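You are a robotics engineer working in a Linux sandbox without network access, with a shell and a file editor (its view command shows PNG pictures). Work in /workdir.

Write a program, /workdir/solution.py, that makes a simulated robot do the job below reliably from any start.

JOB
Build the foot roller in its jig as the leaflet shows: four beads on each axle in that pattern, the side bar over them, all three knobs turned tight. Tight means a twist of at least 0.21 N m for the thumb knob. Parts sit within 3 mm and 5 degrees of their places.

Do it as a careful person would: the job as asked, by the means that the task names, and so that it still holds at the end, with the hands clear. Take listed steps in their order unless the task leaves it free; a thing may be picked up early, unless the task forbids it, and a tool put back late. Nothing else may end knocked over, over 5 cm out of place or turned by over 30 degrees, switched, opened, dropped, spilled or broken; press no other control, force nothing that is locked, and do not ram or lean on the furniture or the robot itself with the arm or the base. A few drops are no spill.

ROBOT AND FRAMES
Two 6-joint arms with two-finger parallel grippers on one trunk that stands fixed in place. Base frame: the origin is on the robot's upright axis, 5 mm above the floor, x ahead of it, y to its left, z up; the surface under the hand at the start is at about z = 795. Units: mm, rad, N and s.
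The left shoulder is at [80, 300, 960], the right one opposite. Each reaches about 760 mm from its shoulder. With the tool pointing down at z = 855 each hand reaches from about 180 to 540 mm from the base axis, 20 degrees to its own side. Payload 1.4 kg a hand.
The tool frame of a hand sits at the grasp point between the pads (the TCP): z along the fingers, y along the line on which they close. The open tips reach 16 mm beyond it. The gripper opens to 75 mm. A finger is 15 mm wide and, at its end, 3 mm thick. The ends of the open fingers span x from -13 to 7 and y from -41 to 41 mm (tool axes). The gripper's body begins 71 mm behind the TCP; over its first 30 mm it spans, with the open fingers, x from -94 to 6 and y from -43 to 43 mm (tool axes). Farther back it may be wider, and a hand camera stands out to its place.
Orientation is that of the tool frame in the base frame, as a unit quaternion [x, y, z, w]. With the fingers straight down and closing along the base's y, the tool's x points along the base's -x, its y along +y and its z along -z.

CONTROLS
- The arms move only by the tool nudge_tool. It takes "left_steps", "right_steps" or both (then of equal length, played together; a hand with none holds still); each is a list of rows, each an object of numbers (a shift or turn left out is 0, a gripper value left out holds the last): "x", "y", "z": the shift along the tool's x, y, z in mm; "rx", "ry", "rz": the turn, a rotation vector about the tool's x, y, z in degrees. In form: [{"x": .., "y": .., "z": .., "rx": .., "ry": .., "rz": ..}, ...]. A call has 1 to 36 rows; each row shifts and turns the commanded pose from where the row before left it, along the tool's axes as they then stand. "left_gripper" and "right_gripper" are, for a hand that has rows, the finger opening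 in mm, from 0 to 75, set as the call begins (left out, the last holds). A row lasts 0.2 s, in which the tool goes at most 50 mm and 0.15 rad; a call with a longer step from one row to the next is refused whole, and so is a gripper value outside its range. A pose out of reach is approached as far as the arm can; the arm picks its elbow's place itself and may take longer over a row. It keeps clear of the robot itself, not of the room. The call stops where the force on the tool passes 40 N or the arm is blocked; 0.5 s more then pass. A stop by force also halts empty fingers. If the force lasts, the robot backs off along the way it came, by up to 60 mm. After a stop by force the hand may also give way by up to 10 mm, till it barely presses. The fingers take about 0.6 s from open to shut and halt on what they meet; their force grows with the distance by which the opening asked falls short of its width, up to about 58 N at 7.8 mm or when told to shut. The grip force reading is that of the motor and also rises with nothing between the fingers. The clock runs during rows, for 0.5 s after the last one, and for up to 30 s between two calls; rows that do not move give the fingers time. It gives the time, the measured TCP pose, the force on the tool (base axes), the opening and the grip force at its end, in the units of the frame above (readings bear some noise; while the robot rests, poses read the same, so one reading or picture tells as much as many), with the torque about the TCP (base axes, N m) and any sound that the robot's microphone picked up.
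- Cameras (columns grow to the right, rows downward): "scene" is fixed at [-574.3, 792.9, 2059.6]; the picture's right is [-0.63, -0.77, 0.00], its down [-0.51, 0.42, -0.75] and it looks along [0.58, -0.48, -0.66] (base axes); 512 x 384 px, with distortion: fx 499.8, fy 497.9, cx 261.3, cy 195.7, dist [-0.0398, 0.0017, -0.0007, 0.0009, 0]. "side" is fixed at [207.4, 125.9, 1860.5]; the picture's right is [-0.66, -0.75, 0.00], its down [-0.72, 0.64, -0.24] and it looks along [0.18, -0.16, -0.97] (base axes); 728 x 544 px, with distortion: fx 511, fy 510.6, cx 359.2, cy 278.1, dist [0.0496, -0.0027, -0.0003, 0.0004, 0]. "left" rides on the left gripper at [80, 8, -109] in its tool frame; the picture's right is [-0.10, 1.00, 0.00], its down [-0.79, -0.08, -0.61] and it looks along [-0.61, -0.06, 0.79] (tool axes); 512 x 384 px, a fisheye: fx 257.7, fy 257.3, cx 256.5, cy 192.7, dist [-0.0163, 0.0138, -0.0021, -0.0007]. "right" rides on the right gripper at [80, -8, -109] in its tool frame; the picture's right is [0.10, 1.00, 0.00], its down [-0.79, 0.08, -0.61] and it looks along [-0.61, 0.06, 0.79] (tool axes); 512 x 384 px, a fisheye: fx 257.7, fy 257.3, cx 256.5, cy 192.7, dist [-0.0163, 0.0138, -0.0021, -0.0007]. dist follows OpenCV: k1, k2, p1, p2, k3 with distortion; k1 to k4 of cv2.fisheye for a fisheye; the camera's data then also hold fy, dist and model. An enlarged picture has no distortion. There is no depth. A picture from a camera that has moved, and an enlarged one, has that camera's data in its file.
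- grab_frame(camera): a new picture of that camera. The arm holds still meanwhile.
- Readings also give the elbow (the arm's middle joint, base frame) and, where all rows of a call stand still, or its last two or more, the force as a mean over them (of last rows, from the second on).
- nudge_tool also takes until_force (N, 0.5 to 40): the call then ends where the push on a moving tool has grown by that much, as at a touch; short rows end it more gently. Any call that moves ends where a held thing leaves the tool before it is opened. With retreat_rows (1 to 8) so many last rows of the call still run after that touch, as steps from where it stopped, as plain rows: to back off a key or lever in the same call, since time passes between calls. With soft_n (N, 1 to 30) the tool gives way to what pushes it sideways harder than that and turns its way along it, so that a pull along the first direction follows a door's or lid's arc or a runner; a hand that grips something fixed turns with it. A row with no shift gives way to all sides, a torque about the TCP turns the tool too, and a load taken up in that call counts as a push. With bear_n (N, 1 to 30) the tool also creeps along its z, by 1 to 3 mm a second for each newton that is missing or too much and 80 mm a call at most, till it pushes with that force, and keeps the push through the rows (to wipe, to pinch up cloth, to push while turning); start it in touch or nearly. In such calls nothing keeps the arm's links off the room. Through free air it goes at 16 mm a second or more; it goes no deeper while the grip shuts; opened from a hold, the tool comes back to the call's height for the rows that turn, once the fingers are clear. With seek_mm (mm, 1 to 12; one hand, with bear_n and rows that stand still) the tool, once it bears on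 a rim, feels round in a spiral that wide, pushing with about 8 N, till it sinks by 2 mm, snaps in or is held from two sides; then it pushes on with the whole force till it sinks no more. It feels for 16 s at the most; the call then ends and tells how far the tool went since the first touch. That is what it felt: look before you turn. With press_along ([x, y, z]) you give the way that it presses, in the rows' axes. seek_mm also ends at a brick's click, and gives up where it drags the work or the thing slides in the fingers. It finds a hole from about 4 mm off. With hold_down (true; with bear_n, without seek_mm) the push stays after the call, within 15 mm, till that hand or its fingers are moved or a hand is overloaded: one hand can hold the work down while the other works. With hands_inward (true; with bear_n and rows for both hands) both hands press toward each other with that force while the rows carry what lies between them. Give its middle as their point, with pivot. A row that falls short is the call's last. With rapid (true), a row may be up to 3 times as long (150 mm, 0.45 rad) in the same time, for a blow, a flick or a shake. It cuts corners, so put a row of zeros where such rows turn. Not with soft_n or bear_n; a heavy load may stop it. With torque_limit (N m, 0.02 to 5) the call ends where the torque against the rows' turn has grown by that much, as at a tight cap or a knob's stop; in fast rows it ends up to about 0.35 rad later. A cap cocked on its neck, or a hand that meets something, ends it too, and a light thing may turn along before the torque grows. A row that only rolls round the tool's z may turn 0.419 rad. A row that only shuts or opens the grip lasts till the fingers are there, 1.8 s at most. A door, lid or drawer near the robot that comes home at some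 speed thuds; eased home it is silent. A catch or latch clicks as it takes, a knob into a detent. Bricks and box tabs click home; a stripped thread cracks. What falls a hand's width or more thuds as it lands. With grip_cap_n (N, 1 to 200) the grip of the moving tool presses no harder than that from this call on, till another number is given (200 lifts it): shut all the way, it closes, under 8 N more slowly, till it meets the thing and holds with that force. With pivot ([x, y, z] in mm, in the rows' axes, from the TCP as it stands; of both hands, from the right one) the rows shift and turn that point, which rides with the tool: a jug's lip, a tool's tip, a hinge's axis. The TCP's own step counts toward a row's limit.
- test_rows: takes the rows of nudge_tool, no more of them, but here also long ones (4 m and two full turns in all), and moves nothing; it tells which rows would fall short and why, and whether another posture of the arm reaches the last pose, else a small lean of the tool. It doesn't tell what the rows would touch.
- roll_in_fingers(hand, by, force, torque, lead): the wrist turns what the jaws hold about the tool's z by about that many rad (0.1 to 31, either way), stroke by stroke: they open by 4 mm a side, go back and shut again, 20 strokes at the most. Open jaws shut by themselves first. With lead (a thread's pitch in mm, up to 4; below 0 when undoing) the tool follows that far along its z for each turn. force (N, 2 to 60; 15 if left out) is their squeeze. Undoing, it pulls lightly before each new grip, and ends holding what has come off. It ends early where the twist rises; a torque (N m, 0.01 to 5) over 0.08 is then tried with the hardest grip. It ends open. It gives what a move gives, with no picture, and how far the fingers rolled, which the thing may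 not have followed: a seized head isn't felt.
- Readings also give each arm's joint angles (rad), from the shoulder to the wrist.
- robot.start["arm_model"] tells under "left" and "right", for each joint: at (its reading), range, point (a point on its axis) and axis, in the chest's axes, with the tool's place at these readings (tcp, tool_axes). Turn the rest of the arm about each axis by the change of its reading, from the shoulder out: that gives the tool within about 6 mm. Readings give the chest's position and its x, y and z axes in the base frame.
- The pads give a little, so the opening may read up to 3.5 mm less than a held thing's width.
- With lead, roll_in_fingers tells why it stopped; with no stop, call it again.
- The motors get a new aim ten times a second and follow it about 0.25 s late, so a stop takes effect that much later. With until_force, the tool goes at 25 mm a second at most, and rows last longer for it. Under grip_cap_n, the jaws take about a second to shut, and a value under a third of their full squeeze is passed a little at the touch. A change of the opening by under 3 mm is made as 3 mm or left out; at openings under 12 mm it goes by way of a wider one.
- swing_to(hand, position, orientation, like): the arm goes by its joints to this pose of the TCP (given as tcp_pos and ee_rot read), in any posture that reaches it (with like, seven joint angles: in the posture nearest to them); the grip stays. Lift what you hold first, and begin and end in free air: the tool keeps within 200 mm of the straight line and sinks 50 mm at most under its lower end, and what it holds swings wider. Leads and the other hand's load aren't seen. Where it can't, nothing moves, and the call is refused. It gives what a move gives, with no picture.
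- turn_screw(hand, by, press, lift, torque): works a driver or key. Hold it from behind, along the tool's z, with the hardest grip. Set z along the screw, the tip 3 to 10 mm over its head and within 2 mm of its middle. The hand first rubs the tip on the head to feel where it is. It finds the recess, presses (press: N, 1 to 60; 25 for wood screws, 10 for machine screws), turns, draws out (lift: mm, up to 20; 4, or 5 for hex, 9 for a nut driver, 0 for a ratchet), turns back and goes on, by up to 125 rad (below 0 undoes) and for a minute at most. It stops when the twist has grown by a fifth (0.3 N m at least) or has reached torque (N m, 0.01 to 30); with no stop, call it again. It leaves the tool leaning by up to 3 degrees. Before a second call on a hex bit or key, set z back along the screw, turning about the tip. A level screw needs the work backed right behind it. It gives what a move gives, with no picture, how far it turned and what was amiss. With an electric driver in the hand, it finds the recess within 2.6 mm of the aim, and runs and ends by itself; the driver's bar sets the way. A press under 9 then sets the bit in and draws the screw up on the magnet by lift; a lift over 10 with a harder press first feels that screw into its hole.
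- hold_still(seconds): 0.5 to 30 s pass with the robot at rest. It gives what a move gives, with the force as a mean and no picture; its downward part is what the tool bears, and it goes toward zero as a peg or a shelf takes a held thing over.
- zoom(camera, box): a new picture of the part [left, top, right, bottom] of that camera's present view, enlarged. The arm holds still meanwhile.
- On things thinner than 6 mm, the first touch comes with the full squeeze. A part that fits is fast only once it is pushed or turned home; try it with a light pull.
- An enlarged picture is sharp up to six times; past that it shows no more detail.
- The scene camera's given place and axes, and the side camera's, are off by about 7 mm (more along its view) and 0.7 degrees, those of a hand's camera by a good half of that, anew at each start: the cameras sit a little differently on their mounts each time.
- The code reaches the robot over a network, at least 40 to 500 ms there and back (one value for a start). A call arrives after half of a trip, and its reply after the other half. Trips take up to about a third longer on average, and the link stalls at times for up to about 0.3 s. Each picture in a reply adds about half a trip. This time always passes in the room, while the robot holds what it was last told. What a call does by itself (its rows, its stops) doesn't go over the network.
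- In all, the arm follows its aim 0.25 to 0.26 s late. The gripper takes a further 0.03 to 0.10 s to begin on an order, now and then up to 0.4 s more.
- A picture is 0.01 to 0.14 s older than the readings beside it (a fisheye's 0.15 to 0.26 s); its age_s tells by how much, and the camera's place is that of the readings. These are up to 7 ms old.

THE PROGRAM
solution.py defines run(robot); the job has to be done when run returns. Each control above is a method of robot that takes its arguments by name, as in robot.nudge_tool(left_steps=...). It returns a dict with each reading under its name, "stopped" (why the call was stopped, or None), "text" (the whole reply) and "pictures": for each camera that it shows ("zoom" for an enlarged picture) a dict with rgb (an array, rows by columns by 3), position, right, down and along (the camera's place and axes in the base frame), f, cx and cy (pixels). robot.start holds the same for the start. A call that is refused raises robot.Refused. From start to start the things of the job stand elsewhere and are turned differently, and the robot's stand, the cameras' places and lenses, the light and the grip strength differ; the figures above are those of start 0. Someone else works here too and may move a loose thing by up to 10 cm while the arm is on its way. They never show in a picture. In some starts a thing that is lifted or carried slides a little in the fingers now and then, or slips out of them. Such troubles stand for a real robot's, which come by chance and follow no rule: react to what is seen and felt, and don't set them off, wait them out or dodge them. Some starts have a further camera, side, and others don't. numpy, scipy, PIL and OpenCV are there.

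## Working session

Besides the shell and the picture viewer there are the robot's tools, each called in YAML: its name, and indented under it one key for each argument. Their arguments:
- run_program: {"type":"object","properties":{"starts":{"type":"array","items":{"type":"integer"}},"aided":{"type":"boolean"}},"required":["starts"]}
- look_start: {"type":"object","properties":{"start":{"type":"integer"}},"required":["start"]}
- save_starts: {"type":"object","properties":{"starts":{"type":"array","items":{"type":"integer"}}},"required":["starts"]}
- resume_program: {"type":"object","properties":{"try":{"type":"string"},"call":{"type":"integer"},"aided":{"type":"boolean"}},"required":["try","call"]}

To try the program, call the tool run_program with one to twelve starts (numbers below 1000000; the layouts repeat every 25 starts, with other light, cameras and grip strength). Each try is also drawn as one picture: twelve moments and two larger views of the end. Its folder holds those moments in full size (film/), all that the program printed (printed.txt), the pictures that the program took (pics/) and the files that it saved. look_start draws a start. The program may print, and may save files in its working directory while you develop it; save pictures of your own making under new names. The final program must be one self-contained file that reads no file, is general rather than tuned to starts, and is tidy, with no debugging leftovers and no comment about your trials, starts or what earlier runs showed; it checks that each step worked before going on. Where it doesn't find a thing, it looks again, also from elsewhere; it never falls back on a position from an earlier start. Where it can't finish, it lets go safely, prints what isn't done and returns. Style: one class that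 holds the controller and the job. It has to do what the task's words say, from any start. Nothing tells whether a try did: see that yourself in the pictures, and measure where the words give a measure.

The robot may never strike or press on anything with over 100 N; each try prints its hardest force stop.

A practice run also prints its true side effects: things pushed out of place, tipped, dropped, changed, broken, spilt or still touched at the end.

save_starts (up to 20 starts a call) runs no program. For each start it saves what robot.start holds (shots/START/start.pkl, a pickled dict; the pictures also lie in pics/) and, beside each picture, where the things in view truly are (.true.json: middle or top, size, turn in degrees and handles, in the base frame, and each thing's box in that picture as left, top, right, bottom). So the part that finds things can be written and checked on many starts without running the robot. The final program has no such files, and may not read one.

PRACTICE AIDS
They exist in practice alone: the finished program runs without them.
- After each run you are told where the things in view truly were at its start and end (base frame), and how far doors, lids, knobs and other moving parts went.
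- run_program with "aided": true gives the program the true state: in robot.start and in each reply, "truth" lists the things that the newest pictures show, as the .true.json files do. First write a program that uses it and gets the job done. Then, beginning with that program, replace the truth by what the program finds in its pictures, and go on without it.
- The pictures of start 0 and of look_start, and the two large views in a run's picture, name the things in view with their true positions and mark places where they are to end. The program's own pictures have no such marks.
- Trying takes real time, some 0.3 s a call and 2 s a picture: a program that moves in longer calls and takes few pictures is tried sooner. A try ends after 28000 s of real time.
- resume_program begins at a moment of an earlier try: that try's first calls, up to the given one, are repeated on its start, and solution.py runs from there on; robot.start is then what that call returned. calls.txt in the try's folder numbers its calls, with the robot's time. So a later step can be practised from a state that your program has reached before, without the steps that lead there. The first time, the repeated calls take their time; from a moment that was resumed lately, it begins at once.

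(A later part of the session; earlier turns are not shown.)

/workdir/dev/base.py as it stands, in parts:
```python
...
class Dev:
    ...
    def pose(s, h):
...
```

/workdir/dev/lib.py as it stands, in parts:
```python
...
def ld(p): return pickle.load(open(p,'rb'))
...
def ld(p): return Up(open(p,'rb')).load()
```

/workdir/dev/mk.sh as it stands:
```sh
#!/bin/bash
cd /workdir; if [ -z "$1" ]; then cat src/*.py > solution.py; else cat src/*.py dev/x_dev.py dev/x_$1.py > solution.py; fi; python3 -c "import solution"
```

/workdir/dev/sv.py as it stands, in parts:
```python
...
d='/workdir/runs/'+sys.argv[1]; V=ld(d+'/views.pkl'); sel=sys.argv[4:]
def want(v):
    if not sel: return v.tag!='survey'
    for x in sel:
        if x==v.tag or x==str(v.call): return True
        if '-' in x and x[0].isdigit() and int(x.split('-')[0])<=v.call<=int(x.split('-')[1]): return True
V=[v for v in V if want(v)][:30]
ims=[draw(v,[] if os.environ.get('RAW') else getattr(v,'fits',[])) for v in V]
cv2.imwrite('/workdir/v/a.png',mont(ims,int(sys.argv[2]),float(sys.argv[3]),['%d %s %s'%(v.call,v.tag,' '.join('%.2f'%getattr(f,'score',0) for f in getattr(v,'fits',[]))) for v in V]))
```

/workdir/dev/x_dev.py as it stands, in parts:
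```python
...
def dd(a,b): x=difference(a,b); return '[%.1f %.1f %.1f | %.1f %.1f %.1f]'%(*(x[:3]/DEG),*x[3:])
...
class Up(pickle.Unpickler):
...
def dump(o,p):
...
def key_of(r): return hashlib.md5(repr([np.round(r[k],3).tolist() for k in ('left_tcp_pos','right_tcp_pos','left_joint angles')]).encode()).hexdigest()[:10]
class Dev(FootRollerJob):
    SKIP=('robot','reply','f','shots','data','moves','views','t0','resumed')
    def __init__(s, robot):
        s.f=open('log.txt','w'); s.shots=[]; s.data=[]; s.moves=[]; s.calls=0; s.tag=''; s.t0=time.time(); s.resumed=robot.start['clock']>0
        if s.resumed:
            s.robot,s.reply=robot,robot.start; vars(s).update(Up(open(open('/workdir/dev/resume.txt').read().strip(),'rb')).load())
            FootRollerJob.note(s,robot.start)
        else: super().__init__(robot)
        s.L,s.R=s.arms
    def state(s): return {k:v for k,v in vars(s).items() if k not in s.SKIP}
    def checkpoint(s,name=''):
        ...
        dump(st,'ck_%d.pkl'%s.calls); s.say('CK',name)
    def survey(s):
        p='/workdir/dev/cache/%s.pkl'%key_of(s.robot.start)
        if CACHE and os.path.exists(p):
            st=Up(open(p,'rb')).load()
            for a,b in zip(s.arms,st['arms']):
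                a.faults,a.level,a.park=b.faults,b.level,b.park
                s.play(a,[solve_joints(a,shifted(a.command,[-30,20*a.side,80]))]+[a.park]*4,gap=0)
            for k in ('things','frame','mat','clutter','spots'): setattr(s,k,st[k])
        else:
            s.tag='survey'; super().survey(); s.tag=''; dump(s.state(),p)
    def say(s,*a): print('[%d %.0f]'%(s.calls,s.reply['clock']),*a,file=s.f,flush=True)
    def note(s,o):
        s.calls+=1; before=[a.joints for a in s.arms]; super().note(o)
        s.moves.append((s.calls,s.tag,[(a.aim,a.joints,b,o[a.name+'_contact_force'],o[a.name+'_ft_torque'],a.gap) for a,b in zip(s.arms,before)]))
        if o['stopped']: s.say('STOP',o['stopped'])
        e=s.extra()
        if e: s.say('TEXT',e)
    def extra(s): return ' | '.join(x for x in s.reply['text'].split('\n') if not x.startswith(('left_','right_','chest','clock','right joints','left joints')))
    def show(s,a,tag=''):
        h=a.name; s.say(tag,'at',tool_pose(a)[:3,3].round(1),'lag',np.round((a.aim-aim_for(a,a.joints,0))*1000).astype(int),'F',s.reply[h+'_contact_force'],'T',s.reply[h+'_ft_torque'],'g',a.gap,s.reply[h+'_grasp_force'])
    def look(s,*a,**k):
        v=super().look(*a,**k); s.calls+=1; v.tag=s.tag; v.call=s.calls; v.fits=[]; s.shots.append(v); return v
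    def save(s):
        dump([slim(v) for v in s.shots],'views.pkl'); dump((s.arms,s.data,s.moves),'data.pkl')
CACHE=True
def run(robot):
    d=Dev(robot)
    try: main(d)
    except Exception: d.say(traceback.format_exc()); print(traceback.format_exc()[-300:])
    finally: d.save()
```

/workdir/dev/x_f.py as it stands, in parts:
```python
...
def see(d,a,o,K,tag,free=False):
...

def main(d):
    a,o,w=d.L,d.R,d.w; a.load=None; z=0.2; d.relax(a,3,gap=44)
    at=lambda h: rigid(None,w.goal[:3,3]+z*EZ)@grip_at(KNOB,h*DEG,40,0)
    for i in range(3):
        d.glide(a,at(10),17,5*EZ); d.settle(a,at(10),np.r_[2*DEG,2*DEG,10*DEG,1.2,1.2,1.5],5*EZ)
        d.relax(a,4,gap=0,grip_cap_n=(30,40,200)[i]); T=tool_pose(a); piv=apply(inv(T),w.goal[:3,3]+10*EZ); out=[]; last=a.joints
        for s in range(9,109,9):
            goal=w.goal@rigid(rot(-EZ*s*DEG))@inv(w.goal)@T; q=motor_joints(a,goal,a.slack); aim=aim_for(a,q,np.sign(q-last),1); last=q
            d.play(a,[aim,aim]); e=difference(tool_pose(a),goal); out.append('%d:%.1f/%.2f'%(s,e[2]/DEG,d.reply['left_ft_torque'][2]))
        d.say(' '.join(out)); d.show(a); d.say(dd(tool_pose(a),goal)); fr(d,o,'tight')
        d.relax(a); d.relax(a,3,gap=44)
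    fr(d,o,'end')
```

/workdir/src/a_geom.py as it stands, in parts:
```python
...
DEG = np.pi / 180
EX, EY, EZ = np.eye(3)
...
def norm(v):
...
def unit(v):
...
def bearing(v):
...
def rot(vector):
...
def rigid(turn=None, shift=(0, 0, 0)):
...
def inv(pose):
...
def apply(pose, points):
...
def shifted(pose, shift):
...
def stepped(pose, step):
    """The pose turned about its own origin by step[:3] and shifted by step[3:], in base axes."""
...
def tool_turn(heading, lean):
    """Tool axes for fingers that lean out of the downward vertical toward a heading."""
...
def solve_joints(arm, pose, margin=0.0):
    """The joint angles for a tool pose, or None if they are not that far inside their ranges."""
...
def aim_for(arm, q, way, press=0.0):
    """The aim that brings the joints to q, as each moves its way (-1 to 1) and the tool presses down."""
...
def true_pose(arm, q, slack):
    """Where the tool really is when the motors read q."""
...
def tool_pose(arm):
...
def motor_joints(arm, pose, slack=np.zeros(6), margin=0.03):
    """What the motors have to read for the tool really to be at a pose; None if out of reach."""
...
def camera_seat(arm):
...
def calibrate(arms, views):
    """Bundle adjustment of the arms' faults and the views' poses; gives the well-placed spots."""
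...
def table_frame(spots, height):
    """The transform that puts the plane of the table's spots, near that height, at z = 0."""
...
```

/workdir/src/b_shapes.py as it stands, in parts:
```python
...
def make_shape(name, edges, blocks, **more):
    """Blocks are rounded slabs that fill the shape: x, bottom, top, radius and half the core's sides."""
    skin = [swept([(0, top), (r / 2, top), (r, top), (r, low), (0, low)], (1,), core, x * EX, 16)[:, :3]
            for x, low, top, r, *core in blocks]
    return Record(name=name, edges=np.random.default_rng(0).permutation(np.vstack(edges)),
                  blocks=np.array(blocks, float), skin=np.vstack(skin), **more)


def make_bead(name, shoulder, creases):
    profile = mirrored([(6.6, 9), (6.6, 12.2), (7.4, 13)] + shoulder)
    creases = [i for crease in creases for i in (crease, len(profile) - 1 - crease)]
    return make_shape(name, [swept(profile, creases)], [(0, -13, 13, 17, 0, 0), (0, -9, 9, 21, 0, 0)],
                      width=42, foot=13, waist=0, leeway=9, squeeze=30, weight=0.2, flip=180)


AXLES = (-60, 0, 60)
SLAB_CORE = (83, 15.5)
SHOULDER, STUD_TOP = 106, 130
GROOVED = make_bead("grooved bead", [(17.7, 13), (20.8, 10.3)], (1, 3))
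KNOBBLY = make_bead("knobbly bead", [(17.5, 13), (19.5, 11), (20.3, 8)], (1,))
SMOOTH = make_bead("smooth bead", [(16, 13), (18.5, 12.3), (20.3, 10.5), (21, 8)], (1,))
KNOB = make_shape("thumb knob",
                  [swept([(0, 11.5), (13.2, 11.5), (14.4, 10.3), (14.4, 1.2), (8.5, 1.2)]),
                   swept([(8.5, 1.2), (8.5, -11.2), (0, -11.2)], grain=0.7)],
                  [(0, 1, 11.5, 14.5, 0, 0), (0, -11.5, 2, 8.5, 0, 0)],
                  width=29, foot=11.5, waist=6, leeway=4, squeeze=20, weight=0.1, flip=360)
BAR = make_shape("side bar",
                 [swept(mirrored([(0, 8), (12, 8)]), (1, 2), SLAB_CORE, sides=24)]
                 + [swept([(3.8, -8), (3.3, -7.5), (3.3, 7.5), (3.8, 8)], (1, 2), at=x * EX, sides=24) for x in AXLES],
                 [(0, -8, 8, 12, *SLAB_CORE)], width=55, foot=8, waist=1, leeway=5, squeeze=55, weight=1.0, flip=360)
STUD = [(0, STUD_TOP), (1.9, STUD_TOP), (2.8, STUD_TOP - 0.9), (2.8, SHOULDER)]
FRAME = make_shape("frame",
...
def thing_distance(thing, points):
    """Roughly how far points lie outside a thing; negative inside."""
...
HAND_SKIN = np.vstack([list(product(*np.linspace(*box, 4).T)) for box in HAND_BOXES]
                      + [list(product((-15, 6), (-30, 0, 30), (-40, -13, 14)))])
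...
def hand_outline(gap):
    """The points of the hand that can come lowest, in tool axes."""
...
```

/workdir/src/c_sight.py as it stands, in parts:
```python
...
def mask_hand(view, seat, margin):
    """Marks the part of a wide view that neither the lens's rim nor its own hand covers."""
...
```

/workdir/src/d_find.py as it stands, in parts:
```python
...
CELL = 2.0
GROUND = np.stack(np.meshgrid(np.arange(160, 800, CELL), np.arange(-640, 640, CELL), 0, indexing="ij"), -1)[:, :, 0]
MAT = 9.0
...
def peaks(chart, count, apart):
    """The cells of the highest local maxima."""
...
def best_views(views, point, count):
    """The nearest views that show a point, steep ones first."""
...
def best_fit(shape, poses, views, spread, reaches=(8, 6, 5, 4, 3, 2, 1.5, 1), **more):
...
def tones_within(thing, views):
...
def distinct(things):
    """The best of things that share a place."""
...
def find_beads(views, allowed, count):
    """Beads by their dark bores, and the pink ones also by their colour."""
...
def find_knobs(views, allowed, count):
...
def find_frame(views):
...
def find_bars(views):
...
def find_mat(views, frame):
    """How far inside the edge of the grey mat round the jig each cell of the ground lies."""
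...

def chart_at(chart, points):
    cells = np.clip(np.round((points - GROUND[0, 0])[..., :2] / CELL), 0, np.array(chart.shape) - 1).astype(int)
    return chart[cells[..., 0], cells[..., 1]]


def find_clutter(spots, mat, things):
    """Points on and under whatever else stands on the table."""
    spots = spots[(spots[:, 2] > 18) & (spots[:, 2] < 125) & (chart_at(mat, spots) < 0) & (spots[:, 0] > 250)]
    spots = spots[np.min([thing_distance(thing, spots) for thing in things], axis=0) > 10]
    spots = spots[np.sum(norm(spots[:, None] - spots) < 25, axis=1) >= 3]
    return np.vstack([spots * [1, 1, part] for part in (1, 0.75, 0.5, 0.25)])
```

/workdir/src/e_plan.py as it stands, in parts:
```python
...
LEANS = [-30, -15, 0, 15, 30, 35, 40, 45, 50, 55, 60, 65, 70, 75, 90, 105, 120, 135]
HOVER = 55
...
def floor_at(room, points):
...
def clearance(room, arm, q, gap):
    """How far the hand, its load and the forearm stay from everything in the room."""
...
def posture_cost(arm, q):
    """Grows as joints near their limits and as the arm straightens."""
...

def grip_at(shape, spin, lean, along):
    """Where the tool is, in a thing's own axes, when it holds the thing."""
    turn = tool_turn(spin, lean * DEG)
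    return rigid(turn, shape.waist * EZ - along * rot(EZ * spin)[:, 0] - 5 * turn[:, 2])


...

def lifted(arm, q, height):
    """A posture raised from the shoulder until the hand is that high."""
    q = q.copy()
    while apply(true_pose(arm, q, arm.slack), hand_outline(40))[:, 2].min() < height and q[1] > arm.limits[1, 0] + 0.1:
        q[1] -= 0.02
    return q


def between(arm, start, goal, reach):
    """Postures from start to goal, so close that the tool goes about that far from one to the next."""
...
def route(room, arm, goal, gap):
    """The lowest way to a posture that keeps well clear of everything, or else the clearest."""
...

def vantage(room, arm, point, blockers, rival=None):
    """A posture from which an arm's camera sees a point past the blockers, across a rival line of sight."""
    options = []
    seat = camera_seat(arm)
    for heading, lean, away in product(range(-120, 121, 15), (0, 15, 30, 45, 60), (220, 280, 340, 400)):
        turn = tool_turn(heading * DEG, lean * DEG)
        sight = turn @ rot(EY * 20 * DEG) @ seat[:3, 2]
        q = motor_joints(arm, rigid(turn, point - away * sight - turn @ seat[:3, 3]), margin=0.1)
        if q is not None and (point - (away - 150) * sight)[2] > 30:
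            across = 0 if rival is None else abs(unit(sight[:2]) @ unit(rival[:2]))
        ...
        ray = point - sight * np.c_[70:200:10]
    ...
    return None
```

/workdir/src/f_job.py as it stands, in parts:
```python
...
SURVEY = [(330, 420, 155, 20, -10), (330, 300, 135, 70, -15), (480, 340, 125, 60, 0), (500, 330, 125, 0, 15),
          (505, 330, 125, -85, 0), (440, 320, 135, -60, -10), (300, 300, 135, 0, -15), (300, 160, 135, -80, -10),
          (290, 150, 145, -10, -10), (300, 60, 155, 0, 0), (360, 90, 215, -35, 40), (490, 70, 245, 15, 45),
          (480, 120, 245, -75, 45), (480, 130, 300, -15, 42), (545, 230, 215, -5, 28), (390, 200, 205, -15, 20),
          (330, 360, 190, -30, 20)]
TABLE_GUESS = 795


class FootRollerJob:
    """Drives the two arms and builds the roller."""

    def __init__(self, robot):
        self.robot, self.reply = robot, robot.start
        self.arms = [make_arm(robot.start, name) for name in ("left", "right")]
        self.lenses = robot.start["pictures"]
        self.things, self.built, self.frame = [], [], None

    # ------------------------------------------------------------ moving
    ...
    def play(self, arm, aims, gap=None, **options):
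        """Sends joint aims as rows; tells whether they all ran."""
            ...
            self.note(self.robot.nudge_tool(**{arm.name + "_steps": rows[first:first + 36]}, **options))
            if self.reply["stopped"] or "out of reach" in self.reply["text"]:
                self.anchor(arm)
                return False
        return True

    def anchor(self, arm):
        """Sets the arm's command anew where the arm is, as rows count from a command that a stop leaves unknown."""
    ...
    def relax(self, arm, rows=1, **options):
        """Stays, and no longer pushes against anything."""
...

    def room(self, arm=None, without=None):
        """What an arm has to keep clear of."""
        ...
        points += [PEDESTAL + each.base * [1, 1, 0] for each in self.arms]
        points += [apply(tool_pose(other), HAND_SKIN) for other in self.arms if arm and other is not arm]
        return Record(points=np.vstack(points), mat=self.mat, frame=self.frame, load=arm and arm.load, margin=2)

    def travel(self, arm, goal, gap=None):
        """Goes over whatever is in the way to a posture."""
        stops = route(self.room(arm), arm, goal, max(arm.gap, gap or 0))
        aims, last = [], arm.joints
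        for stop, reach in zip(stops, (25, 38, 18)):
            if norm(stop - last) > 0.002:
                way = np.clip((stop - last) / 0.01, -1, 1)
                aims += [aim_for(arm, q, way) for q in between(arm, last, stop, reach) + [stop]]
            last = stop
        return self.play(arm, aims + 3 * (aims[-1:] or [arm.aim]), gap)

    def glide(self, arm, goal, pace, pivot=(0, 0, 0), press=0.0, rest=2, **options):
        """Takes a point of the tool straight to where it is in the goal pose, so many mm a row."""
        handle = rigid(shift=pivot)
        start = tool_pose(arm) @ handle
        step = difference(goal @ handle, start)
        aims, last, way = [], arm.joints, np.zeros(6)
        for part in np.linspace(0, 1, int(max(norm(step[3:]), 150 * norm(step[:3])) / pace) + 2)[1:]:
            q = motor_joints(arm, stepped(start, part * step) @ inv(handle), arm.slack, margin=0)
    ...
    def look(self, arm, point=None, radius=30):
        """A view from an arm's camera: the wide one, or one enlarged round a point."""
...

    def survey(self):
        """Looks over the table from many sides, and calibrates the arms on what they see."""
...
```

View /workdir/v/a.png

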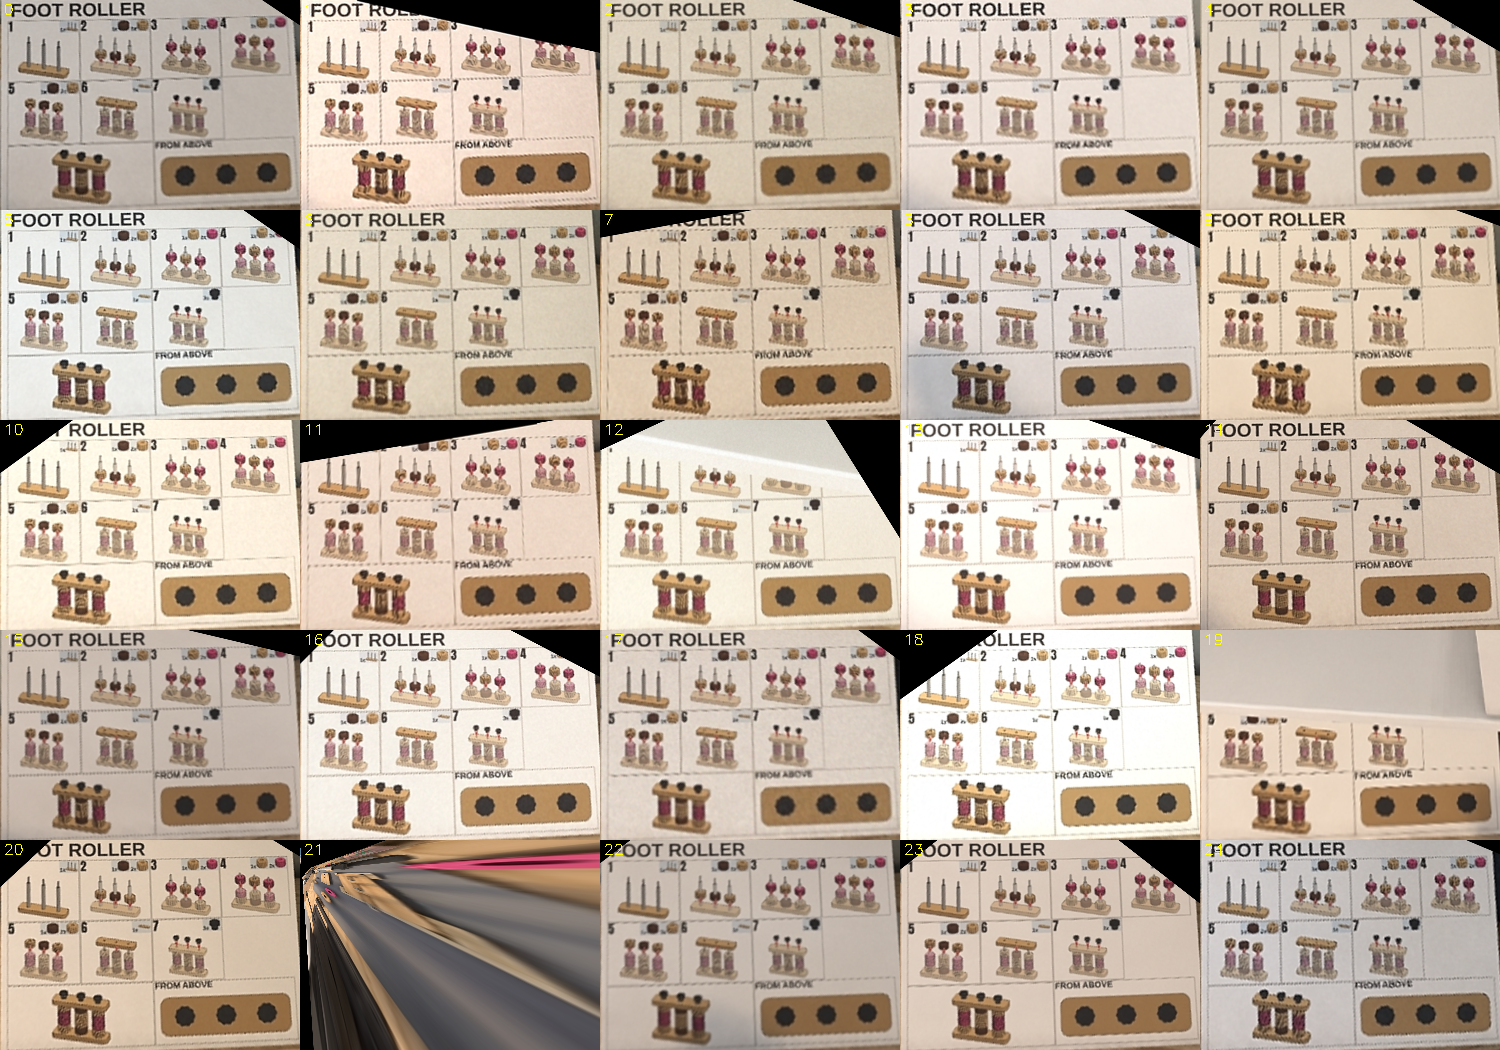

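```bash
cd /workdir && cp -r src dev/src_ctx3 && python3 - <<'EOF'
import re
p='src/b_shapes.py'; s=open(p).read()
s=s.replace('''    """Blocks are rounded slabs that fill the shape: x, bottom, top, radius and half the core's sides."""
''','''    """Blocks are rounded slabs that fill the shape: x, bottom, top, radius and half the core's sides.

    A part also has the width and the height (waist) at which it is gripped, how much higher that may be
    (leeway), the grip's force, its weight, how far its foot is under its middle, the radius of a close look
    at it (span), the turns that leave it looking the same and how well it has to be lined up (turn, shift).
    """
''')
s=s.replace('''                      width=42, foot=13, waist=0, leeway=9, squeeze=30, weight=0.2, flip=180)
''','''                      width=42, waist=0, leeway=9, squeeze=30, weight=0.2, foot=13, span=40,
                      turns=SPINS + [FLIP @ spin for spin in SPINS], tolerance=[0.03, 0.03, 0.15, 0.9, 0.9, 2.5])
''')
s=s.replace('''AXLES = (-60, 0, 60)
''','''SPIN = 10 * DEG
SPINS = [rigid(rot(-EZ * SPIN * i)) for i in range(36)]
FLIP = rigid(rot(EY * np.pi))
AXLES = (-60, 0, 60)
''')
s=s.replace('''                  width=29, foot=11.5, waist=6, leeway=4, squeeze=20, weight=0.1, flip=360)
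''','''                  width=29, waist=6, leeway=4, squeeze=30, weight=0.1, foot=11.5, span=28,
                  turns=SPINS, tolerance=[0.03, 0.03, 0.15, 0.6, 0.6, 2])
''')
s=s.replace('''                 [(0, -8, 8, 12, *SLAB_CORE)], width=55, foot=8, waist=1, leeway=5, squeeze=55, weight=1.0, flip=360)
''','''                 [(0, -8, 8, 12, *SLAB_CORE)], width=55, waist=1, leeway=5, squeeze=55, weight=1.0, foot=8, span=110,
                 turns=SPINS[::18], tolerance=[0.02, 0.02, 0.009, 0.7, 0.7, 2])
''')
open(p,'w').write(s)

p='src/e_plan.py'; s=open(p).read()
a=s.index('def grip_at'); b=s.index('def lifted')
s=s[:a]+'''def grip_at(shape, lean):
    """Where the tool is, in a part's own axes, when it holds the part."""
    turn = tool_turn(0, lean * DEG)
    return rigid(turn, shape.waist * EZ - 5 * turn[:, 2])


def best_of(options):
    return max(options, key=lambda option: option.merit, default=None)


def grasp_of(room, arm, thing, grip):
    """The best pose in which an arm can take a thing with that grip, or set it down; None if there is none."""
    shape, options = thing.shape, []
    for tool in thing.pose @ np.array(shape.turns) @ grip:
        if tool[2, 2] > -0.2 or abs(tool[2, 1]) > 0.55:
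            continue
        gap, up = shape.width + 14, unit(EZ - tool[2, 1] * tool[:3, 1])
        tips = apply(tool, hand_outline(gap)[:8])
        rise = max(np.max(floor_at(room, tips) + 4 - tips[:, 2]) / up[2], 0)
        tool, spare = shifted(tool, rise * up), 12
        for height in (0, 20, HOVER):
            q = motor_joints(arm, shifted(tool, height * up)) if rise < shape.leeway else None
            spare = -9 if q is None else min(spare, clearance(room, arm, q, gap))
            if spare < room.margin:
                break
        else:
            options.append(Record(arm=arm, thing=thing, grip=grip, tool=tool, up=up, gap=gap,
                                  merit=spare - 0.7 * rise - posture_cost(arm, q)))
    return best_of(options)


def descent(room, arm, part, grip):
    """The best way to bring a held part down its axle: its goal, how low it gets and how far it can be turned."""
    shape, ways = part.shape, []
    top = room.frame.pose[2, 3] + STUD_TOP + shape.foot - part.pose[2, 3]
    needed = max(top - 44, 0)
    for goal in part.pose @ np.array(shape.turns[:len(SPINS)]):
        lowest, cost = np.inf, 0
        for height in np.linspace(top + 9, 0, int(top / 9) + 2):
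            q = motor_joints(arm, shifted(goal, height * EZ) @ grip)
            spare = -1 if q is None else clearance(room, arm, q, shape.width + 10)
            if spare < 3:
                break
            lowest, cost = height, max(cost, posture_cost(arm, q) + (height >= needed) * max(8 - spare, 0))
        ways.append(lowest <= needed and Record(arm=arm, grip=grip, goal=goal, top=top, lowest=lowest, sweep=0,
                                                cost=cost, merit=-cost - lowest / 6))
    if shape is KNOB:
        runs = [(ways + ways)[i:i + count] for i in range(len(ways)) for count in range(4, 15)]
        ways = [Record(**{**vars(run[0]), "sweep": SPIN * (len(run) - 1),
                          "merit": len(run) - 1.5 * max(way.cost for way in run)}) for run in runs if all(run)]
    return best_of(filter(None, ways))


def holds(room, arms, part):
    """For each arm and grip that can bring a part to its seat, the way down."""
    return list(filter(None, (descent(room, arm, part, grip_at(part.shape, lean))
                              for arm in arms for lean in LEANS if 0 <= lean < 80)))


def resting_places(room, arms, shape):
    """Ways in which a part could rest on free stretches of the mat that the hands reach easily."""
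    taken = np.ones(GROUND.shape[:2], bool)
    taken[cells_of(room.points)] = False
    reach = np.min([abs(norm((GROUND - arm.base)[..., :2]) - 380) for arm in arms], axis=0)
    free = np.minimum(CELL * ndimage.distance_transform_edt(taken), 2.5 * room.mat) - 0.15 * reach
    rests = [shifted(spin, (MAT + shape.foot) * EZ) for spin in SPINS[:18 if shape is BAR else 1:3]]
    if shape is KNOB:
        rests += [spin @ rigid(rot(EY * np.pi / 2), (MAT + shape.width / 2) * EZ) for spin in SPINS[::3]]
    places = [Record(shape=shape, pose=shifted(rest, GROUND[cell])) for cell in peaks(free, 6, 30) for rest in rests]
    return [place for place in places if thing_distance(place, room.points).min() > 12
            and chart_at(room.mat, apply(place.pose, 0.6 * shape.skin)).min() > 8]


'''+s[b:]
a=s.index('def vantage')
s=s[:a]+'''def vantage(room, arm, point, blockers, rival):
    """A posture from which an arm's camera sees a point past the blockers, across a rival line of sight."""
    options = []
    seat = camera_seat(arm)
    for heading, lean, aside, away in product(range(-120, 121, 20), (0, 15, 30, 45, 60), (-0.5, 0, 0.5),
                                              (220, 280, 340, 400)):
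        turn = tool_turn(heading * DEG, lean * DEG)
        sight = turn @ seat[:3, :3] @ unit(np.array([aside, -0.33, 1]))
        q = motor_joints(arm, rigid(turn, point - away * sight - turn @ seat[:3, 3]), margin=0.1)
        if q is not None:
            along = abs(unit(sight[:2]) @ unit(rival[:2]))
            options.append((away / 50 + 10 * along ** 2 + abs(lean - 40) / 20 + posture_cost(arm, q) / 2, q, sight))
    for _, q, sight in sorted(options, key=lambda each: each[0]):
        ray = point - sight * np.c_[70:200:10]
        apart = norm(blockers[:, None] - apply(true_pose(arm, q, arm.slack), HAND_SKIN)).min()
        if apart > 70 and norm(blockers[:, None] - ray).min() > 18 and clearance(room, arm, q, 0) > 40:
            return q
    return None
'''
open(p,'w').write(s)

p='src/d_find.py'; s=open(p).read()
a=s.index('def chart_at'); b=s.index('def find_clutter')
s=s[:a]+'''def cells_of(points):
    cells = np.round((points - GROUND[0, 0])[..., :2] / CELL).astype(int)
    return tuple(np.clip(cells, 0, np.array(GROUND.shape[:2]) - 1).T)


def chart_at(chart, points):
    return chart[cells_of(points)]


def levelled(thing):
    """The thing set exactly upright if it nearly is."""
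    axis = thing.pose[:3, 2]
    if axis[2] > np.cos(7 * DEG):
        thing.pose = stepped(thing.pose, np.r_[np.cross(axis, EZ), 0, 0, 0])
    return thing


def plausible(thing, views, frame):
    """Whether a find rests on something, apart from the frame, and has a part's colour."""
    lowest = apply(thing.pose, thing.shape.skin)[:, 2].min()
    near = best_views(views, thing.pose[:3, 3], 6)
    return (thing.score > 0.25 and -7 < lowest < 28 and thing_distance(frame, thing.pose[:3, 3]) > 5
            and len(near) > 1 and tones_within(thing, near)[1] > -0.1)


'''+s[b:]
open(p,'w').write(s)
EOF
python3 - <<'EOF'
import sys; sys.path.insert(0,'/workdir/dev')
from lib import *
arms,F,mat,things=ld('/workdir/dev/w0.pkl')
a=arms[0] if isinstance(arms,list) else list(arms.values())[0]
seat=camera_seat(a)
print(seat[:3,:3].T@rot(EY*20*DEG)@seat[:3,2]); print(a.limits, a.lengths, a.tip, a.base); print(type(things[0]), things[0] if not isinstance(things[0],Record) else vars(things[0]).keys())
EOF
cat dev/t12.py | head -40
```

```text
[-0.03 -0.34  0.94]
[[-2.5   2.5 ]
 [-1.54  2.06]
 [ 0.03  3.05]
 [-1.54  1.54]
 [-1.54  1.54]
 [-2.06  2.06]] (np.float64(20.00099997500125), np.float64(263.99395826419965), np.float64(252.22977619622947), np.float64(74.01974595640179)) [ 44.02   0.05 166.36] [ 60. 300. 960.]
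<class 'tuple'> ('grooved bead', array([[  -0.39,    0.92,    0.  ,  541.93],
       [  -0.92,   -0.39,    0.  , -209.87],
       [   0.  ,    0.  ,    1.  ,   19.  ],
       [   0.  ,    0.  ,    0.  ,    1.  ]]))
from lib import *
import time
N={x.name:x for x in SH.values()}
for s in ALL:
    arms,Fp,mat,T=ld(f'w{s}.pkl'); F=Record(shape=FRAME,pose=Fp); T=[Record(shape=N[n],pose=p) for n,p in T]
    bar=[t for t in T if t.shape is BAR][0]; K=[t for t in T if t.shape is KNOB]
    room=Record(mat=mat,frame=F,load=None,margin=2,points=np.vstack([apply(t.pose,t.shape.skin) for t in K+[F]]))
    t0=time.time(); G=grasps(room,arms,bar); t1=time.time()
    print(s,Fp[:3,3].round(),round(bearing(Fp[:3,0])/DEG),'bar',bar.pose[:3,3].round(),round(bearing(bar.pose[:3,0])/DEG))
    for a in arms:
        out=[]
        for al in (0,30,50,70):
            pk=[int(h[1]) for h in G if h[0]==a.name and h[2]==al]
            pl=[l for l in LEANS if descents(room,a,BAR,grip_at(BAR,0,l,al),Fp@rigid(shift=114*EZ))]
            out.append('%d: %s/%s'%(al,(min(pk),max(pk)) if pk else '-',(min(pl),max(pl)) if pl else '-'))
        print('   ',a.name[0],'  '.join(out).replace(', ','..'))
print(t1-t0, arms[0].limits, arms[0].lengths, arms[0].tip, arms[0].bend)
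```

```bash
cd /workdir && python3 - <<'EOF'
p='src/f_job.py'; s=open(p).read()
s=s.replace('''TABLE_GUESS = 795
''','''TABLE_GUESS = 795
# The leaflet's steps: each part, and its seat along the frame and over the lower bar.
LAYERS = [(SMOOTH, GROOVED), (GROOVED, KNOBBLY), (GROOVED, KNOBBLY), (SMOOTH, GROOVED)]
STEPS = ([(outer if x else middle, x, 13 + 26 * level)
          for level, (middle, outer) in enumerate(LAYERS) for x in sorted(AXLES, key=abs)]
         + [(BAR, 0, SHOULDER + 8)] + [(KNOB, x, SHOULDER + 27.5) for x in sorted(AXLES, key=abs)])
# The score of a fit from which a thing counts as seen.
SEEN = 0.27
''')
s=s.replace('''    """Drives the two arms and builds the roller."""
''','''    """Drives the two arms and builds the roller.

    A LookupError means that something is not where it was thought to be: the step begins again with a new look.
    A RuntimeError ends the job.
    """
''')
s=s.replace('''        self.things, self.built, self.frame = [], [], None
''','''        self.things, self.built, self.doubted = [], [], []
        self.frame = self.mat = self.clutter = None
''')
s=s.replace('''            if self.reply["stopped"] or "out of reach" in self.reply["text"]:
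                self.anchor(arm)
                return False
        return True
''','''            cut_short = self.reply["stopped"] or "out of reach" in self.reply["text"]
            if cut_short:
                self.anchor(arm)
            if arm.load and arm.gap < 10:
                lost, arm.load = arm.load, None
                raise LookupError(f"the {lost.shape.name} left the fingers")
            if cut_short:
                return False
        return True
''')
s=s.replace('''        points += [apply(tool_pose(other), HAND_SKIN) for other in self.arms if arm and other is not arm]
''','''        if arm:
            points.append(apply(tool_pose(self.partner(arm)), HAND_SKIN))
''')
s=s.replace('''    def room(self''','''    def partner(self, arm):
        return self.arms[arm is self.arms[0]]

    def room(self''')
a=s.index('    def travel'); b=s.index('    def glide')
s=s[:a]+'''    def travel(self, arm, goal, gap=None):
        """Goes over whatever is in the way to a posture."""
        for _ in range(3):
            aims, last = [], arm.joints
            for stop, reach in zip(route(self.room(arm), arm, goal, max(arm.gap, gap or 0)), (25, 38, 18)):
                if norm(stop - last) > 0.002:
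                    way = np.clip((stop - last) / 0.01, -1, 1)
                    aims += [aim_for(arm, q, way) for q in between(arm, last, stop, reach) + [stop]]
                last = stop
            if self.play(arm, aims + 3 * (aims[-1:] or [arm.aim]), gap):
                return
        raise RuntimeError(f"the {arm.name} arm is stopped on its way")

    def park(self, arm):
        if norm(arm.joints - arm.stations[-1]) > 0.1:
            self.travel(arm, arm.stations[-1])

'''+s[b:]
a=s.index('    def survey')
s=s[:a]+'''    def tour(self):
        """Wide views of the table from many sides; after the first round, from somewhat different places."""
        views, chance = [], np.random.default_rng(len(self.doubted))
        for arm in self.arms:
            for station in arm.stations:
                if self.frame is None:
                    self.play(arm, [station] * 6)
                else:
                    station = np.clip(station + chance.uniform(-0.06, 0.06, 6), *arm.limits.T)
                    if clearance(self.room(arm), arm, station, 0) < 25:
                        continue
                    self.travel(arm, station, 0)
                views.append(self.look(arm))
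                mask_hand(views[-1], camera_seat(arm), 2.5 if self.frame else 6)
        return views

    def survey(self):
        """Calibrates the arms on what they see of the table, and finds the frame and the parts."""
        for arm in self.arms:
            arm.stations = [solve_joints(arm, rigid(tool_turn(heading * DEG * arm.side, lean * DEG),
                                                    [x, y * arm.side, TABLE_GUESS + z]))
                            for x, y, z, heading, lean in SURVEY]
            self.play(arm, [solve_joints(arm, shifted(arm.command, [-30, 20 * arm.side, 80]))], gap=0)
        views = self.tour()
        spots, self.miss = calibrate(self.arms, views)
        level = table_frame(spots, TABLE_GUESS)
        for arm in self.arms:
            arm.level = level
            for view in views:
                if view.hand == arm.name:
                    view.pose, view.hands = level @ view.pose, []
                    mask_hand(view, camera_seat(arm), 2.5)
        self.frame = levelled(find_frame(views))
        self.mat = find_mat(views, self.frame)
        self.find_parts(views)
        self.clutter = find_clutter(apply(level, spots), self.mat, self.things)

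    def find_parts(self, views):
        """Takes the likeliest finds for the parts that are still to be built in."""
        allowed = (self.mat > -170) & (thing_distance(self.frame, GROUND + 20 * EZ) > 10)
        finds = find_beads(views, allowed, 40) + find_knobs(views, allowed, 14) + find_bars(views)
        for find in finds:
            find.score *= 0.85 ** sum(norm(find.pose[:3, 3] - place) < 10 for place in self.doubted)
        finds = distinct([levelled(find) for find in finds if plausible(find, views, self.frame)])
        wanted = [shape.name for shape, _, _ in STEPS[len(self.built):]]
        self.things = []
        for find in finds:
            if find.shape.name in wanted:
                wanted.remove(find.shape.name)
                self.things.append(find)

    def post_lookout(self, way):
        """Brings the free hand's camera to where it sees the work; gives the arms that see it."""
        arm, other = way.arm, self.partner(way.arm)
        tools = [shifted(way.goal, height * EZ) @ rigid(rot(-EZ * turn)) @ way.grip
                 for height in (way.top, way.lowest) for turn in np.arange(0, way.sweep + 0.3, 0.4)]
        post = vantage(self.room(other), other, apply(way.goal, (way.top / 2 - 8) * EZ),
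                       np.vstack([apply(tool, HAND_SKIN) for tool in tools]), (tools[0] @ camera_seat(arm))[:3, 2])
        self.travel(other, other.stations[-1] if post is None else post)

    def see_load(self, arm, eyes, anchors=()):
        """Finds how the part lies in the fingers, and gives its pose."""
        tool, shape = tool_pose(arm), arm.load.shape
        pose = tool @ arm.load.pose
        views = [self.look(eye, pose[:3, 3] - 10 * len(anchors) * EZ, shape.span + 10 * len(anchors)) for eye in eyes]
        terms = dict(views=views, spread=[0.03, 0.1, 0.03, 3, 2, 3], axes=tool[:3, :3], others=self.built, anchors=anchors)
        found = fit(Record(shape=shape, pose=pose), **terms)
        if found.score < 0.4:
            slides = [rigid(rot(EY * turn), (x, 0, z)) for turn in (-0.3, 0, 0.3)
                      for x, z in ((0, 0), (-7, 0), (7, 0), (0, -7), (0, 7))]
            found = best_fit(shape, [tool @ slide @ inv(tool) @ found.pose for slide in slides], **terms)
        if found.score < SEEN:
            raise LookupError(f"the {shape.name} can't be made out in the fingers")
        arm.load.pose = inv(tool) @ found.pose
        return found.pose

    def height_of(self, part):
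        """How far over its seat a part is seen on its axle; infinite if it isn't seen near it."""
        views = [self.look(arm, part.pose[:3, 3], part.shape.span + 20) for arm in self.arms]
        anchors = [self.frame] + [thing for thing in self.built if thing.shape is BAR]
        found = best_fit(part.shape, [shifted(part.pose, z * EZ) for z in (0, 5)], views,
                         [0.01, 0.01, 0.003, 0.4, 0.4, 4], (5, 4, 3, 2, 1.5, 1, 0.7), others=self.built, anchors=anchors)
        return (found.pose - part.pose)[2, 3] if found.score > SEEN else np.inf

    def seated(self, part):
        """Whether a part is seen on its seat, from where the hands are or else from farther off."""
        if abs(self.height_of(part)) < 3:
            return True
        self.park_both()
        return abs(self.height_of(part)) < 3

    # ------------------------------------------------------------ handling

    def park_both(self):
        for arm in sorted(self.arms, key=lambda arm: norm(arm.joints - arm.stations[-1])):
            self.park(arm)

    def take(self, grasp):
        """Picks a loose thing up, after a close look at it."""
        arm, thing, shape = grasp.arm, grasp.thing, grasp.thing.shape
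        self.park(self.partner(arm))
        self.travel(arm, motor_joints(arm, shifted(grasp.tool, HOVER * grasp.up)), grasp.gap)
        view = self.look(arm, thing.pose[:3, 3], shape.span + 5)
        found = best_fit(shape, [thing.pose], [view], [0.02, 0.02, 0.03, 4, 4, 1.5], others=self.room(without=thing).things)
        if found.score < SEEN:
            self.doubted.append(thing.pose[:3, 3])
            raise LookupError(f"the {shape.name} isn't where it was seen")
        tool = found.pose @ inv(thing.pose) @ grasp.tool
        self.glide(arm, tool, 8)
        self.settle(arm, tool, [0.035] * 3 + [1.5] * 3)
        self.relax(arm, 7, gap=0, grip_cap_n=shape.squeeze)
        if abs(arm.gap + 1 - shape.width) > 4:
            self.release(arm, grasp.gap, HOVER * grasp.up)
            raise LookupError(f"the fingers missed the {shape.name}")
        arm.load = Record(shape=shape, pose=inv(tool_pose(arm)) @ found.pose, origin=grasp)
        if arm.load.pose[2, 2] > 0 and shape is not KNOB:
            arm.load.pose = arm.load.pose @ FLIP
        self.things = [other for other in self.things if other is not thing]
        self.glide(arm, shifted(tool, HOVER * grasp.up), 8, rest=3)
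        self.see_load(arm, [arm])

    def release(self, arm, gap, retreat):
        arm.load = None
        self.relax(arm, 4, gap=gap)
        self.glide(arm, shifted(tool_pose(arm), retreat), 8)

    def set_down(self, grasp):
        """Puts the held part on the table where a grasp has it."""
        arm = grasp.arm
        grasp = grasp_of(self.room(), arm, grasp.thing, inv(arm.load.pose)) or grasp
        self.travel(arm, motor_joints(arm, shifted(grasp.tool, HOVER * grasp.up)))
        self.glide(arm, grasp.tool, 6, press=1)
        self.release(arm, grasp.gap, HOVER * grasp.up)
        self.things.append(grasp.thing)

    def best_grasp(self, things, ways):
        """The best grasp of any of the things that suits one of the ways down the axle."""
        options = []
        for thing in things:
            room = self.room(without=thing)
            for way in ways:
                grasp = grasp_of(room, way.arm, thing, way.grip)
                if grasp:
                    grasp.merit += way.merit
                    options.append(grasp)
        return best_of(options)

    def rearrange(self, things, ways):
        """Moves one of the things to where it can be taken in one of those ways; tells whether it could."""
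        options = []
        for thing in things:
            room = self.room(without=thing)
            lifts = list(filter(None, (grasp_of(room, arm, thing, grip_at(thing.shape, lean))
                                       for arm in self.arms for lean in LEANS)))
            for place in resting_places(room, self.arms, thing.shape) if lifts else []:
                onward = [grasp.merit + way.merit for way in ways
                          for grasp in [grasp_of(room, way.arm, place, way.grip)] if grasp]
                for lift in lifts if onward or not ways else []:
                    drop = grasp_of(room, lift.arm, place, lift.grip)
                    if drop:
                        options.append(Record(lift=lift, drop=drop, merit=2 * lift.merit + drop.merit + max(onward, default=0)))
        move = best_of(options)
        if move:
            self.take(move.lift)
            self.set_down(move.drop)
        return bool(move)

    def fetch(self, part):
        """Picks up a part so that it can go on its seat, first moving it or a neighbour if need be."""
        ways = holds(self.room(), self.arms, part)
        if not ways:
            raise RuntimeError(f"no hand reaches the seat of the {part.shape.name}")
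        for _ in range(4):
            stock = [thing for thing in self.things if thing.shape is part.shape]
            grasp = self.best_grasp(stock, ways)
            if grasp:
                self.take(grasp)
                return grasp.arm
            crowd = [thing for thing in self.things
                     if any(0 < thing_distance(each, apply(thing.pose, thing.shape.skin)).min() < 60 for each in stock)]
            if not (self.rearrange(stock, ways) or self.rearrange(crowd, [])):
                break
        raise LookupError(f"no {part.shape.name} is seen where a hand can take it")

    def line_up(self, arm, goal):
        """Brings the held part to a pose at the frame, by what both cameras see."""
        shape = arm.load.shape
        for _ in range(4):
            self.see_load(arm, self.arms, [self.frame])
            before = arm.joints
            self.settle(arm, goal @ inv(arm.load.pose), shape.tolerance, apply(arm.load.pose, -shape.foot * EZ), 15)
            if arm.joints is before or shape.tolerance[3] > 0.8:
                return

    def enter(self, arm, way, gate):
        """Gets the held part past the height at which it could come to rest on the axle."""
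        depth = 1 if arm.load.shape is KNOB else 5
        for _ in range(5):
            self.line_up(arm, shifted(way.goal, (gate + 4) * EZ))
            self.sink(arm, 16, 2)
            if (self.see_load(arm, self.arms, [self.frame]) - way.goal)[2, 3] < gate - depth:
                return
            self.glide(arm, shifted(way.goal, (gate + 6) * EZ) @ inv(arm.load.pose), 3)
        raise LookupError(f"the {arm.load.shape.name} doesn't go on its axle")

    def mount(self, arm, part):
        """Puts the held part on its axle and lets go of it; a knob is started on its thread."""
        shape = part.shape
        way = descent(self.room(), arm, part, inv(arm.load.pose))
        if not way:
            raise LookupError(f"the {shape.name} lies too far askew in the fingers")

        def tool_at(height):
            return shifted(way.goal, height * EZ) @ inv(arm.load.pose)

        self.travel(arm, motor_joints(arm, tool_at(way.top + 9)))
        self.post_lookout(way)
        self.anchor(arm)
        self.enter(arm, way, way.top)
        if shape is KNOB:
            self.twist(arm, way, way.sweep, press=2)
            self.release(arm, shape.width + 14, 0 * EZ)
            return
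        if shape is not BAR:
            shoulder = way.top - (STUD_TOP - SHOULDER)
            self.glide(arm, tool_at(shoulder + 5), 4)
            self.enter(arm, way, shoulder)
        self.glide(arm, tool_at(way.lowest), 4, press=0.5)
        self.release(arm, shape.width + 10, (way.top + 9 - way.lowest) * EZ)

    def twist(self, arm, way, angle, press=1):
        """Turns the hand clockwise about an axle; gives the torque against it."""
        tool = tool_pose(arm)
        goal = way.goal @ rigid(rot(-EZ * angle), -EZ * angle / (2 * np.pi)) @ inv(way.goal) @ tool
        self.glide(arm, goal, 15, apply(inv(tool) @ way.goal, 10 * EZ), press)
        return self.reply[arm.name + "_ft_torque"][2]

    def tighten(self, arm, part):
        """Turns a started knob down, stroke by stroke, until it is seen on the bar and twice resists firmly."""
        way = best_of(holds(self.room(), [arm], part))
        self.post_lookout(way)
        height, free, firm = self.height_of(part), [], 0
        for stroke in range(70):
            if height > way.top:
                raise LookupError("the thumb knob isn't seen on its thread")
            start = shifted(way.goal, max(height, 0) * EZ) @ way.grip
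            self.glide(arm, start, 17, 5 * EZ)
            self.settle(arm, start, [0.04, 0.04, 0.15, 1.5, 1.5, 2], 5 * EZ)
            self.relax(arm, 4, gap=0, grip_cap_n=KNOB.squeeze)
            pieces, limit = 1 if height > 1.2 else int(way.sweep / 0.35), np.median(free or [0.1]) + 0.4
            for _ in range(pieces):
                torque = self.twist(arm, way, way.sweep / pieces)
                if torque > limit:
                    firm += 1
                    break
                free.append(torque)
                height -= way.sweep / pieces / (2 * np.pi)
            else:
                firm = 0
            self.relax(arm, 3, gap=KNOB.width + 14)
            if firm == 2:
                self.glide(arm, shifted(tool_pose(arm), (way.top + 9) * EZ), 8)
                return
            if stroke % 5 == 4:
                height = self.height_of(part)
        raise RuntimeError("the thumb knob doesn't get tight")

    def let_go(self):
        """Puts back what a hand still holds, and draws both hands back."""
        for arm in self.arms:
            if arm.load:
                try:
                    self.glide(arm, shifted(tool_pose(arm), 30 * EZ), 6)
                    self.set_down(arm.load.origin)
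                except LookupError as trouble:
                    print(f"While letting go, {trouble}.")
        self.park_both()

    def add(self, part):
        """Does one step of the leaflet."""
        for _ in range(6):
            try:
                arm = self.fetch(part)
                self.mount(arm, part)
                if part.shape is KNOB:
                    self.tighten(arm, part)
            except LookupError as trouble:
                print(f"Looking again: {trouble}.")
                self.let_go()
            if self.seated(part):
                self.built.append(part)
                return
            self.find_parts(self.tour())
        raise RuntimeError(f"the {part.shape.name} could not be put in its place")

    def build(self):
        try:
            self.survey()
            for shape, x, z in STEPS[len(self.built):]:
                self.add(Record(shape=shape, pose=self.frame.pose @ rigid(shift=(x, 0, z))))
            self.park_both()
            print("The foot roller is built and its three knobs are tight.")
        except (RuntimeError, self.robot.Refused) as trouble:
            print(f"Not done, as {trouble}. Still missing:", ", ".join(step[0].name for step in STEPS[len(self.built):]))
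            self.let_go()


def run(robot):
    FootRollerJob(robot).build()
'''
s=s.replace('return Record(points=np.vstack(points), mat=self.mat, frame=self.frame, load=arm and arm.load, margin=2)','return Record(things=things, points=np.vstack(points), mat=self.mat, frame=self.frame, load=arm and arm.load, margin=2)')
open(p,'w').write(s)

p='dev/x_dev.py'; s=open(p).read()
a=s.index('    def survey(s)'); b=s.index('    def say')
s=s[:a]+'''    def survey(s):
        if s.resumed: return
        p='/workdir/dev/cache/%s.pkl'%key_of(s.robot.start)
        if CACHE and os.path.exists(p):
            st=Up(open(p,'rb')).load()
            for a,b in zip(s.arms,st['arms']):
                a.faults,a.level,a.stations=b.faults,b.level,b.stations
                s.play(a,[solve_joints(a,shifted(a.command,[-30,20*a.side,80]))]+[a.stations[-1]]*4,gap=0)
            for k in ('things','frame','mat','clutter'): setattr(s,k,st[k])
        else:
            super().survey()
            try: dump(s.state(),p)
            except OSError: pass
        s.say('frame',s.frame.pose[:3,3],round(bearing(s.frame.pose[:3,0])/DEG),round(s.frame.score,2),getattr(s,'miss',0))
    def find_parts(s,views):
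        super().find_parts(views); s.say('parts',' '.join(nm(t)+'/%.2f'%t.score for t in s.things))
    def add(s,part):
        s.checkpoint('STEP %d %s t=%.0f'%(len(s.built),part.shape.name,time.time()-s.t0)); super().add(part)
    def take(s,g):
        s.say('take',g.arm.name,nm(g.thing),'lean %.0f head %.0f merit %.1f'%(np.arccos(-g.grip[2,2])/DEG,bearing(g.tool[:3,2]-g.tool[:3,0])/DEG,g.merit)); super().take(g); s.say(' gap',g.arm.gap,'load',dd(inv(g.arm.load.pose),g.grip) if g.thing.shape is BAR else (g.arm.load.pose[:3,2:].T.ravel()))
    def set_down(s,g): s.say('set_down',nm(g.thing)); super().set_down(g)
    def post_lookout(s,w):
        super().post_lookout(w); o=s.partner(w.arm); T=w.goal@w.grip
        s.say(' way lean %.0f head %.0f low %.0f sweep %.0f merit %.1f'%(np.arccos(-T[2,2])/DEG,bearing(T[:3,2]-T[:3,0])/DEG,w.lowest,w.sweep/DEG,w.merit),'eye',(tool_pose(o)@camera_seat(o))[:3,3].round())
    def settle(s,a,goal,tol,pivot=(0,0,0),tries=10):
        c=s.calls; ok=super().settle(a,goal,tol,pivot,tries); H=rigid(shift=pivot)
        if not ok or 'tighten' not in s.tag: s.say('  settle',ok,s.calls-c,dd(tool_pose(a)@H,goal@H))
        return ok
    def sink(s,a,*k,**kw):
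        x=super().sink(a,*k,**kw); s.say('  sink %.1f'%x,s.reply[a.name+'_contact_force']); return x
    def twist(s,a,w,ang,**k):
        x=super().twist(a,w,ang,**k); s.say('  twist %.0f %.2f g %.1f'%(ang/DEG,x,a.gap)); return x
'''+s[b:]
s=s.replace('''class Dev(FootRollerJob):''','''def nm(t): return '%s(%.0f,%.0f,%.0f t%.0f)'%(t.shape.name.replace('thumb knob','T').replace('side bar','B')[0],*t.pose[:3,3],np.arccos(np.clip(t.pose[2,2],-1,1))/DEG)
_fit=fit; D=[]
def fit(thing,views,*a,**k):
    f=_fit(thing,views,*a,**k)
    if views and views[0].fisheye is None and f.score>=getattr(views[0],'best',Record(score=-1)).score:
        views[0].best=f; views[0].first=getattr(views[0],'first',thing.pose)
        for i,v in enumerate(views):
            m=rigid(shift=thing.pose[:3,3]); C=stepped(m,f.state[6*i+6:6*i+12])@inv(m) if k.get('anchors') and hasattr(f,'state') else np.eye(4)
            v.fits=[Record(shape=t.shape,pose=C@t.pose,score=f.score) for t in (f,*k.get('anchors',()))]; v.others=list(k.get('others',())); v.start=views[0].first
    return f
def tagged(name):
    g=getattr(FootRollerJob,name)
    def w(s,*a,**k):
        old=s.tag; s.tag=(old+'.' if old else '')+name; n=len(s.shots)
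        try: return g(s,*a,**k)
        finally:
            for v in s.shots[n:]:
                if hasattr(v,'best'):
                    f=v.best; s.say('  fit@%d'%v.call,v.tag.split('.')[-1],'%.2f'%f.score,dd(f.pose,v.first),*([apply(inv(s.frame.pose),f.pose[:3,3]).round(1),f.state[6:].reshape(-1,6)[:,3:].ravel().round(1)] if len(getattr(f,'state',[]))>6 else [])); del v.best
            s.tag=old
    setattr(FootRollerJob,name,w)
for _n in ('tour','take','see_load','height_of','tighten','enter'): tagged(_n)
_print=print
def print(*a,**k):
    _print(*a,**k)
    if 'file' not in k and D: D[0].say('PRINT',*a)
class Dev(FootRollerJob):''')
s=s.replace("s.L,s.R=s.arms","s.L,s.R=s.arms; D.append(s)")
open(p,'w').write(s)
open('dev/x_j.py','w').write('''def main(d):
    d.build(); d.say('END t=%.0f'%(time.time()-d.t0))
''')
p='dev/sv.py'; s=open(p).read()
s=s.replace("getattr(v,'fits',[])) for v in V]\ncv2","getattr(v,'fits',[]),others=getattr(v,'others',[])+getattr(v,'fits',[])[:1]) for v in V]\ncv2").replace("v.tag!='survey'","v.tag!='tour'").replace("for f in getattr(v,'fits',[]))) for","for f in getattr(v,'fits',[])[:1])) for")
open(p,'w').write(s)
EOF
rm dev/cache/*; dev/mk.sh j; df -h /workdir | tail -1; du -sh runs
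```

```text
/dev/vda        252G  3.5G   78G   5% /
1.5G	runs
```

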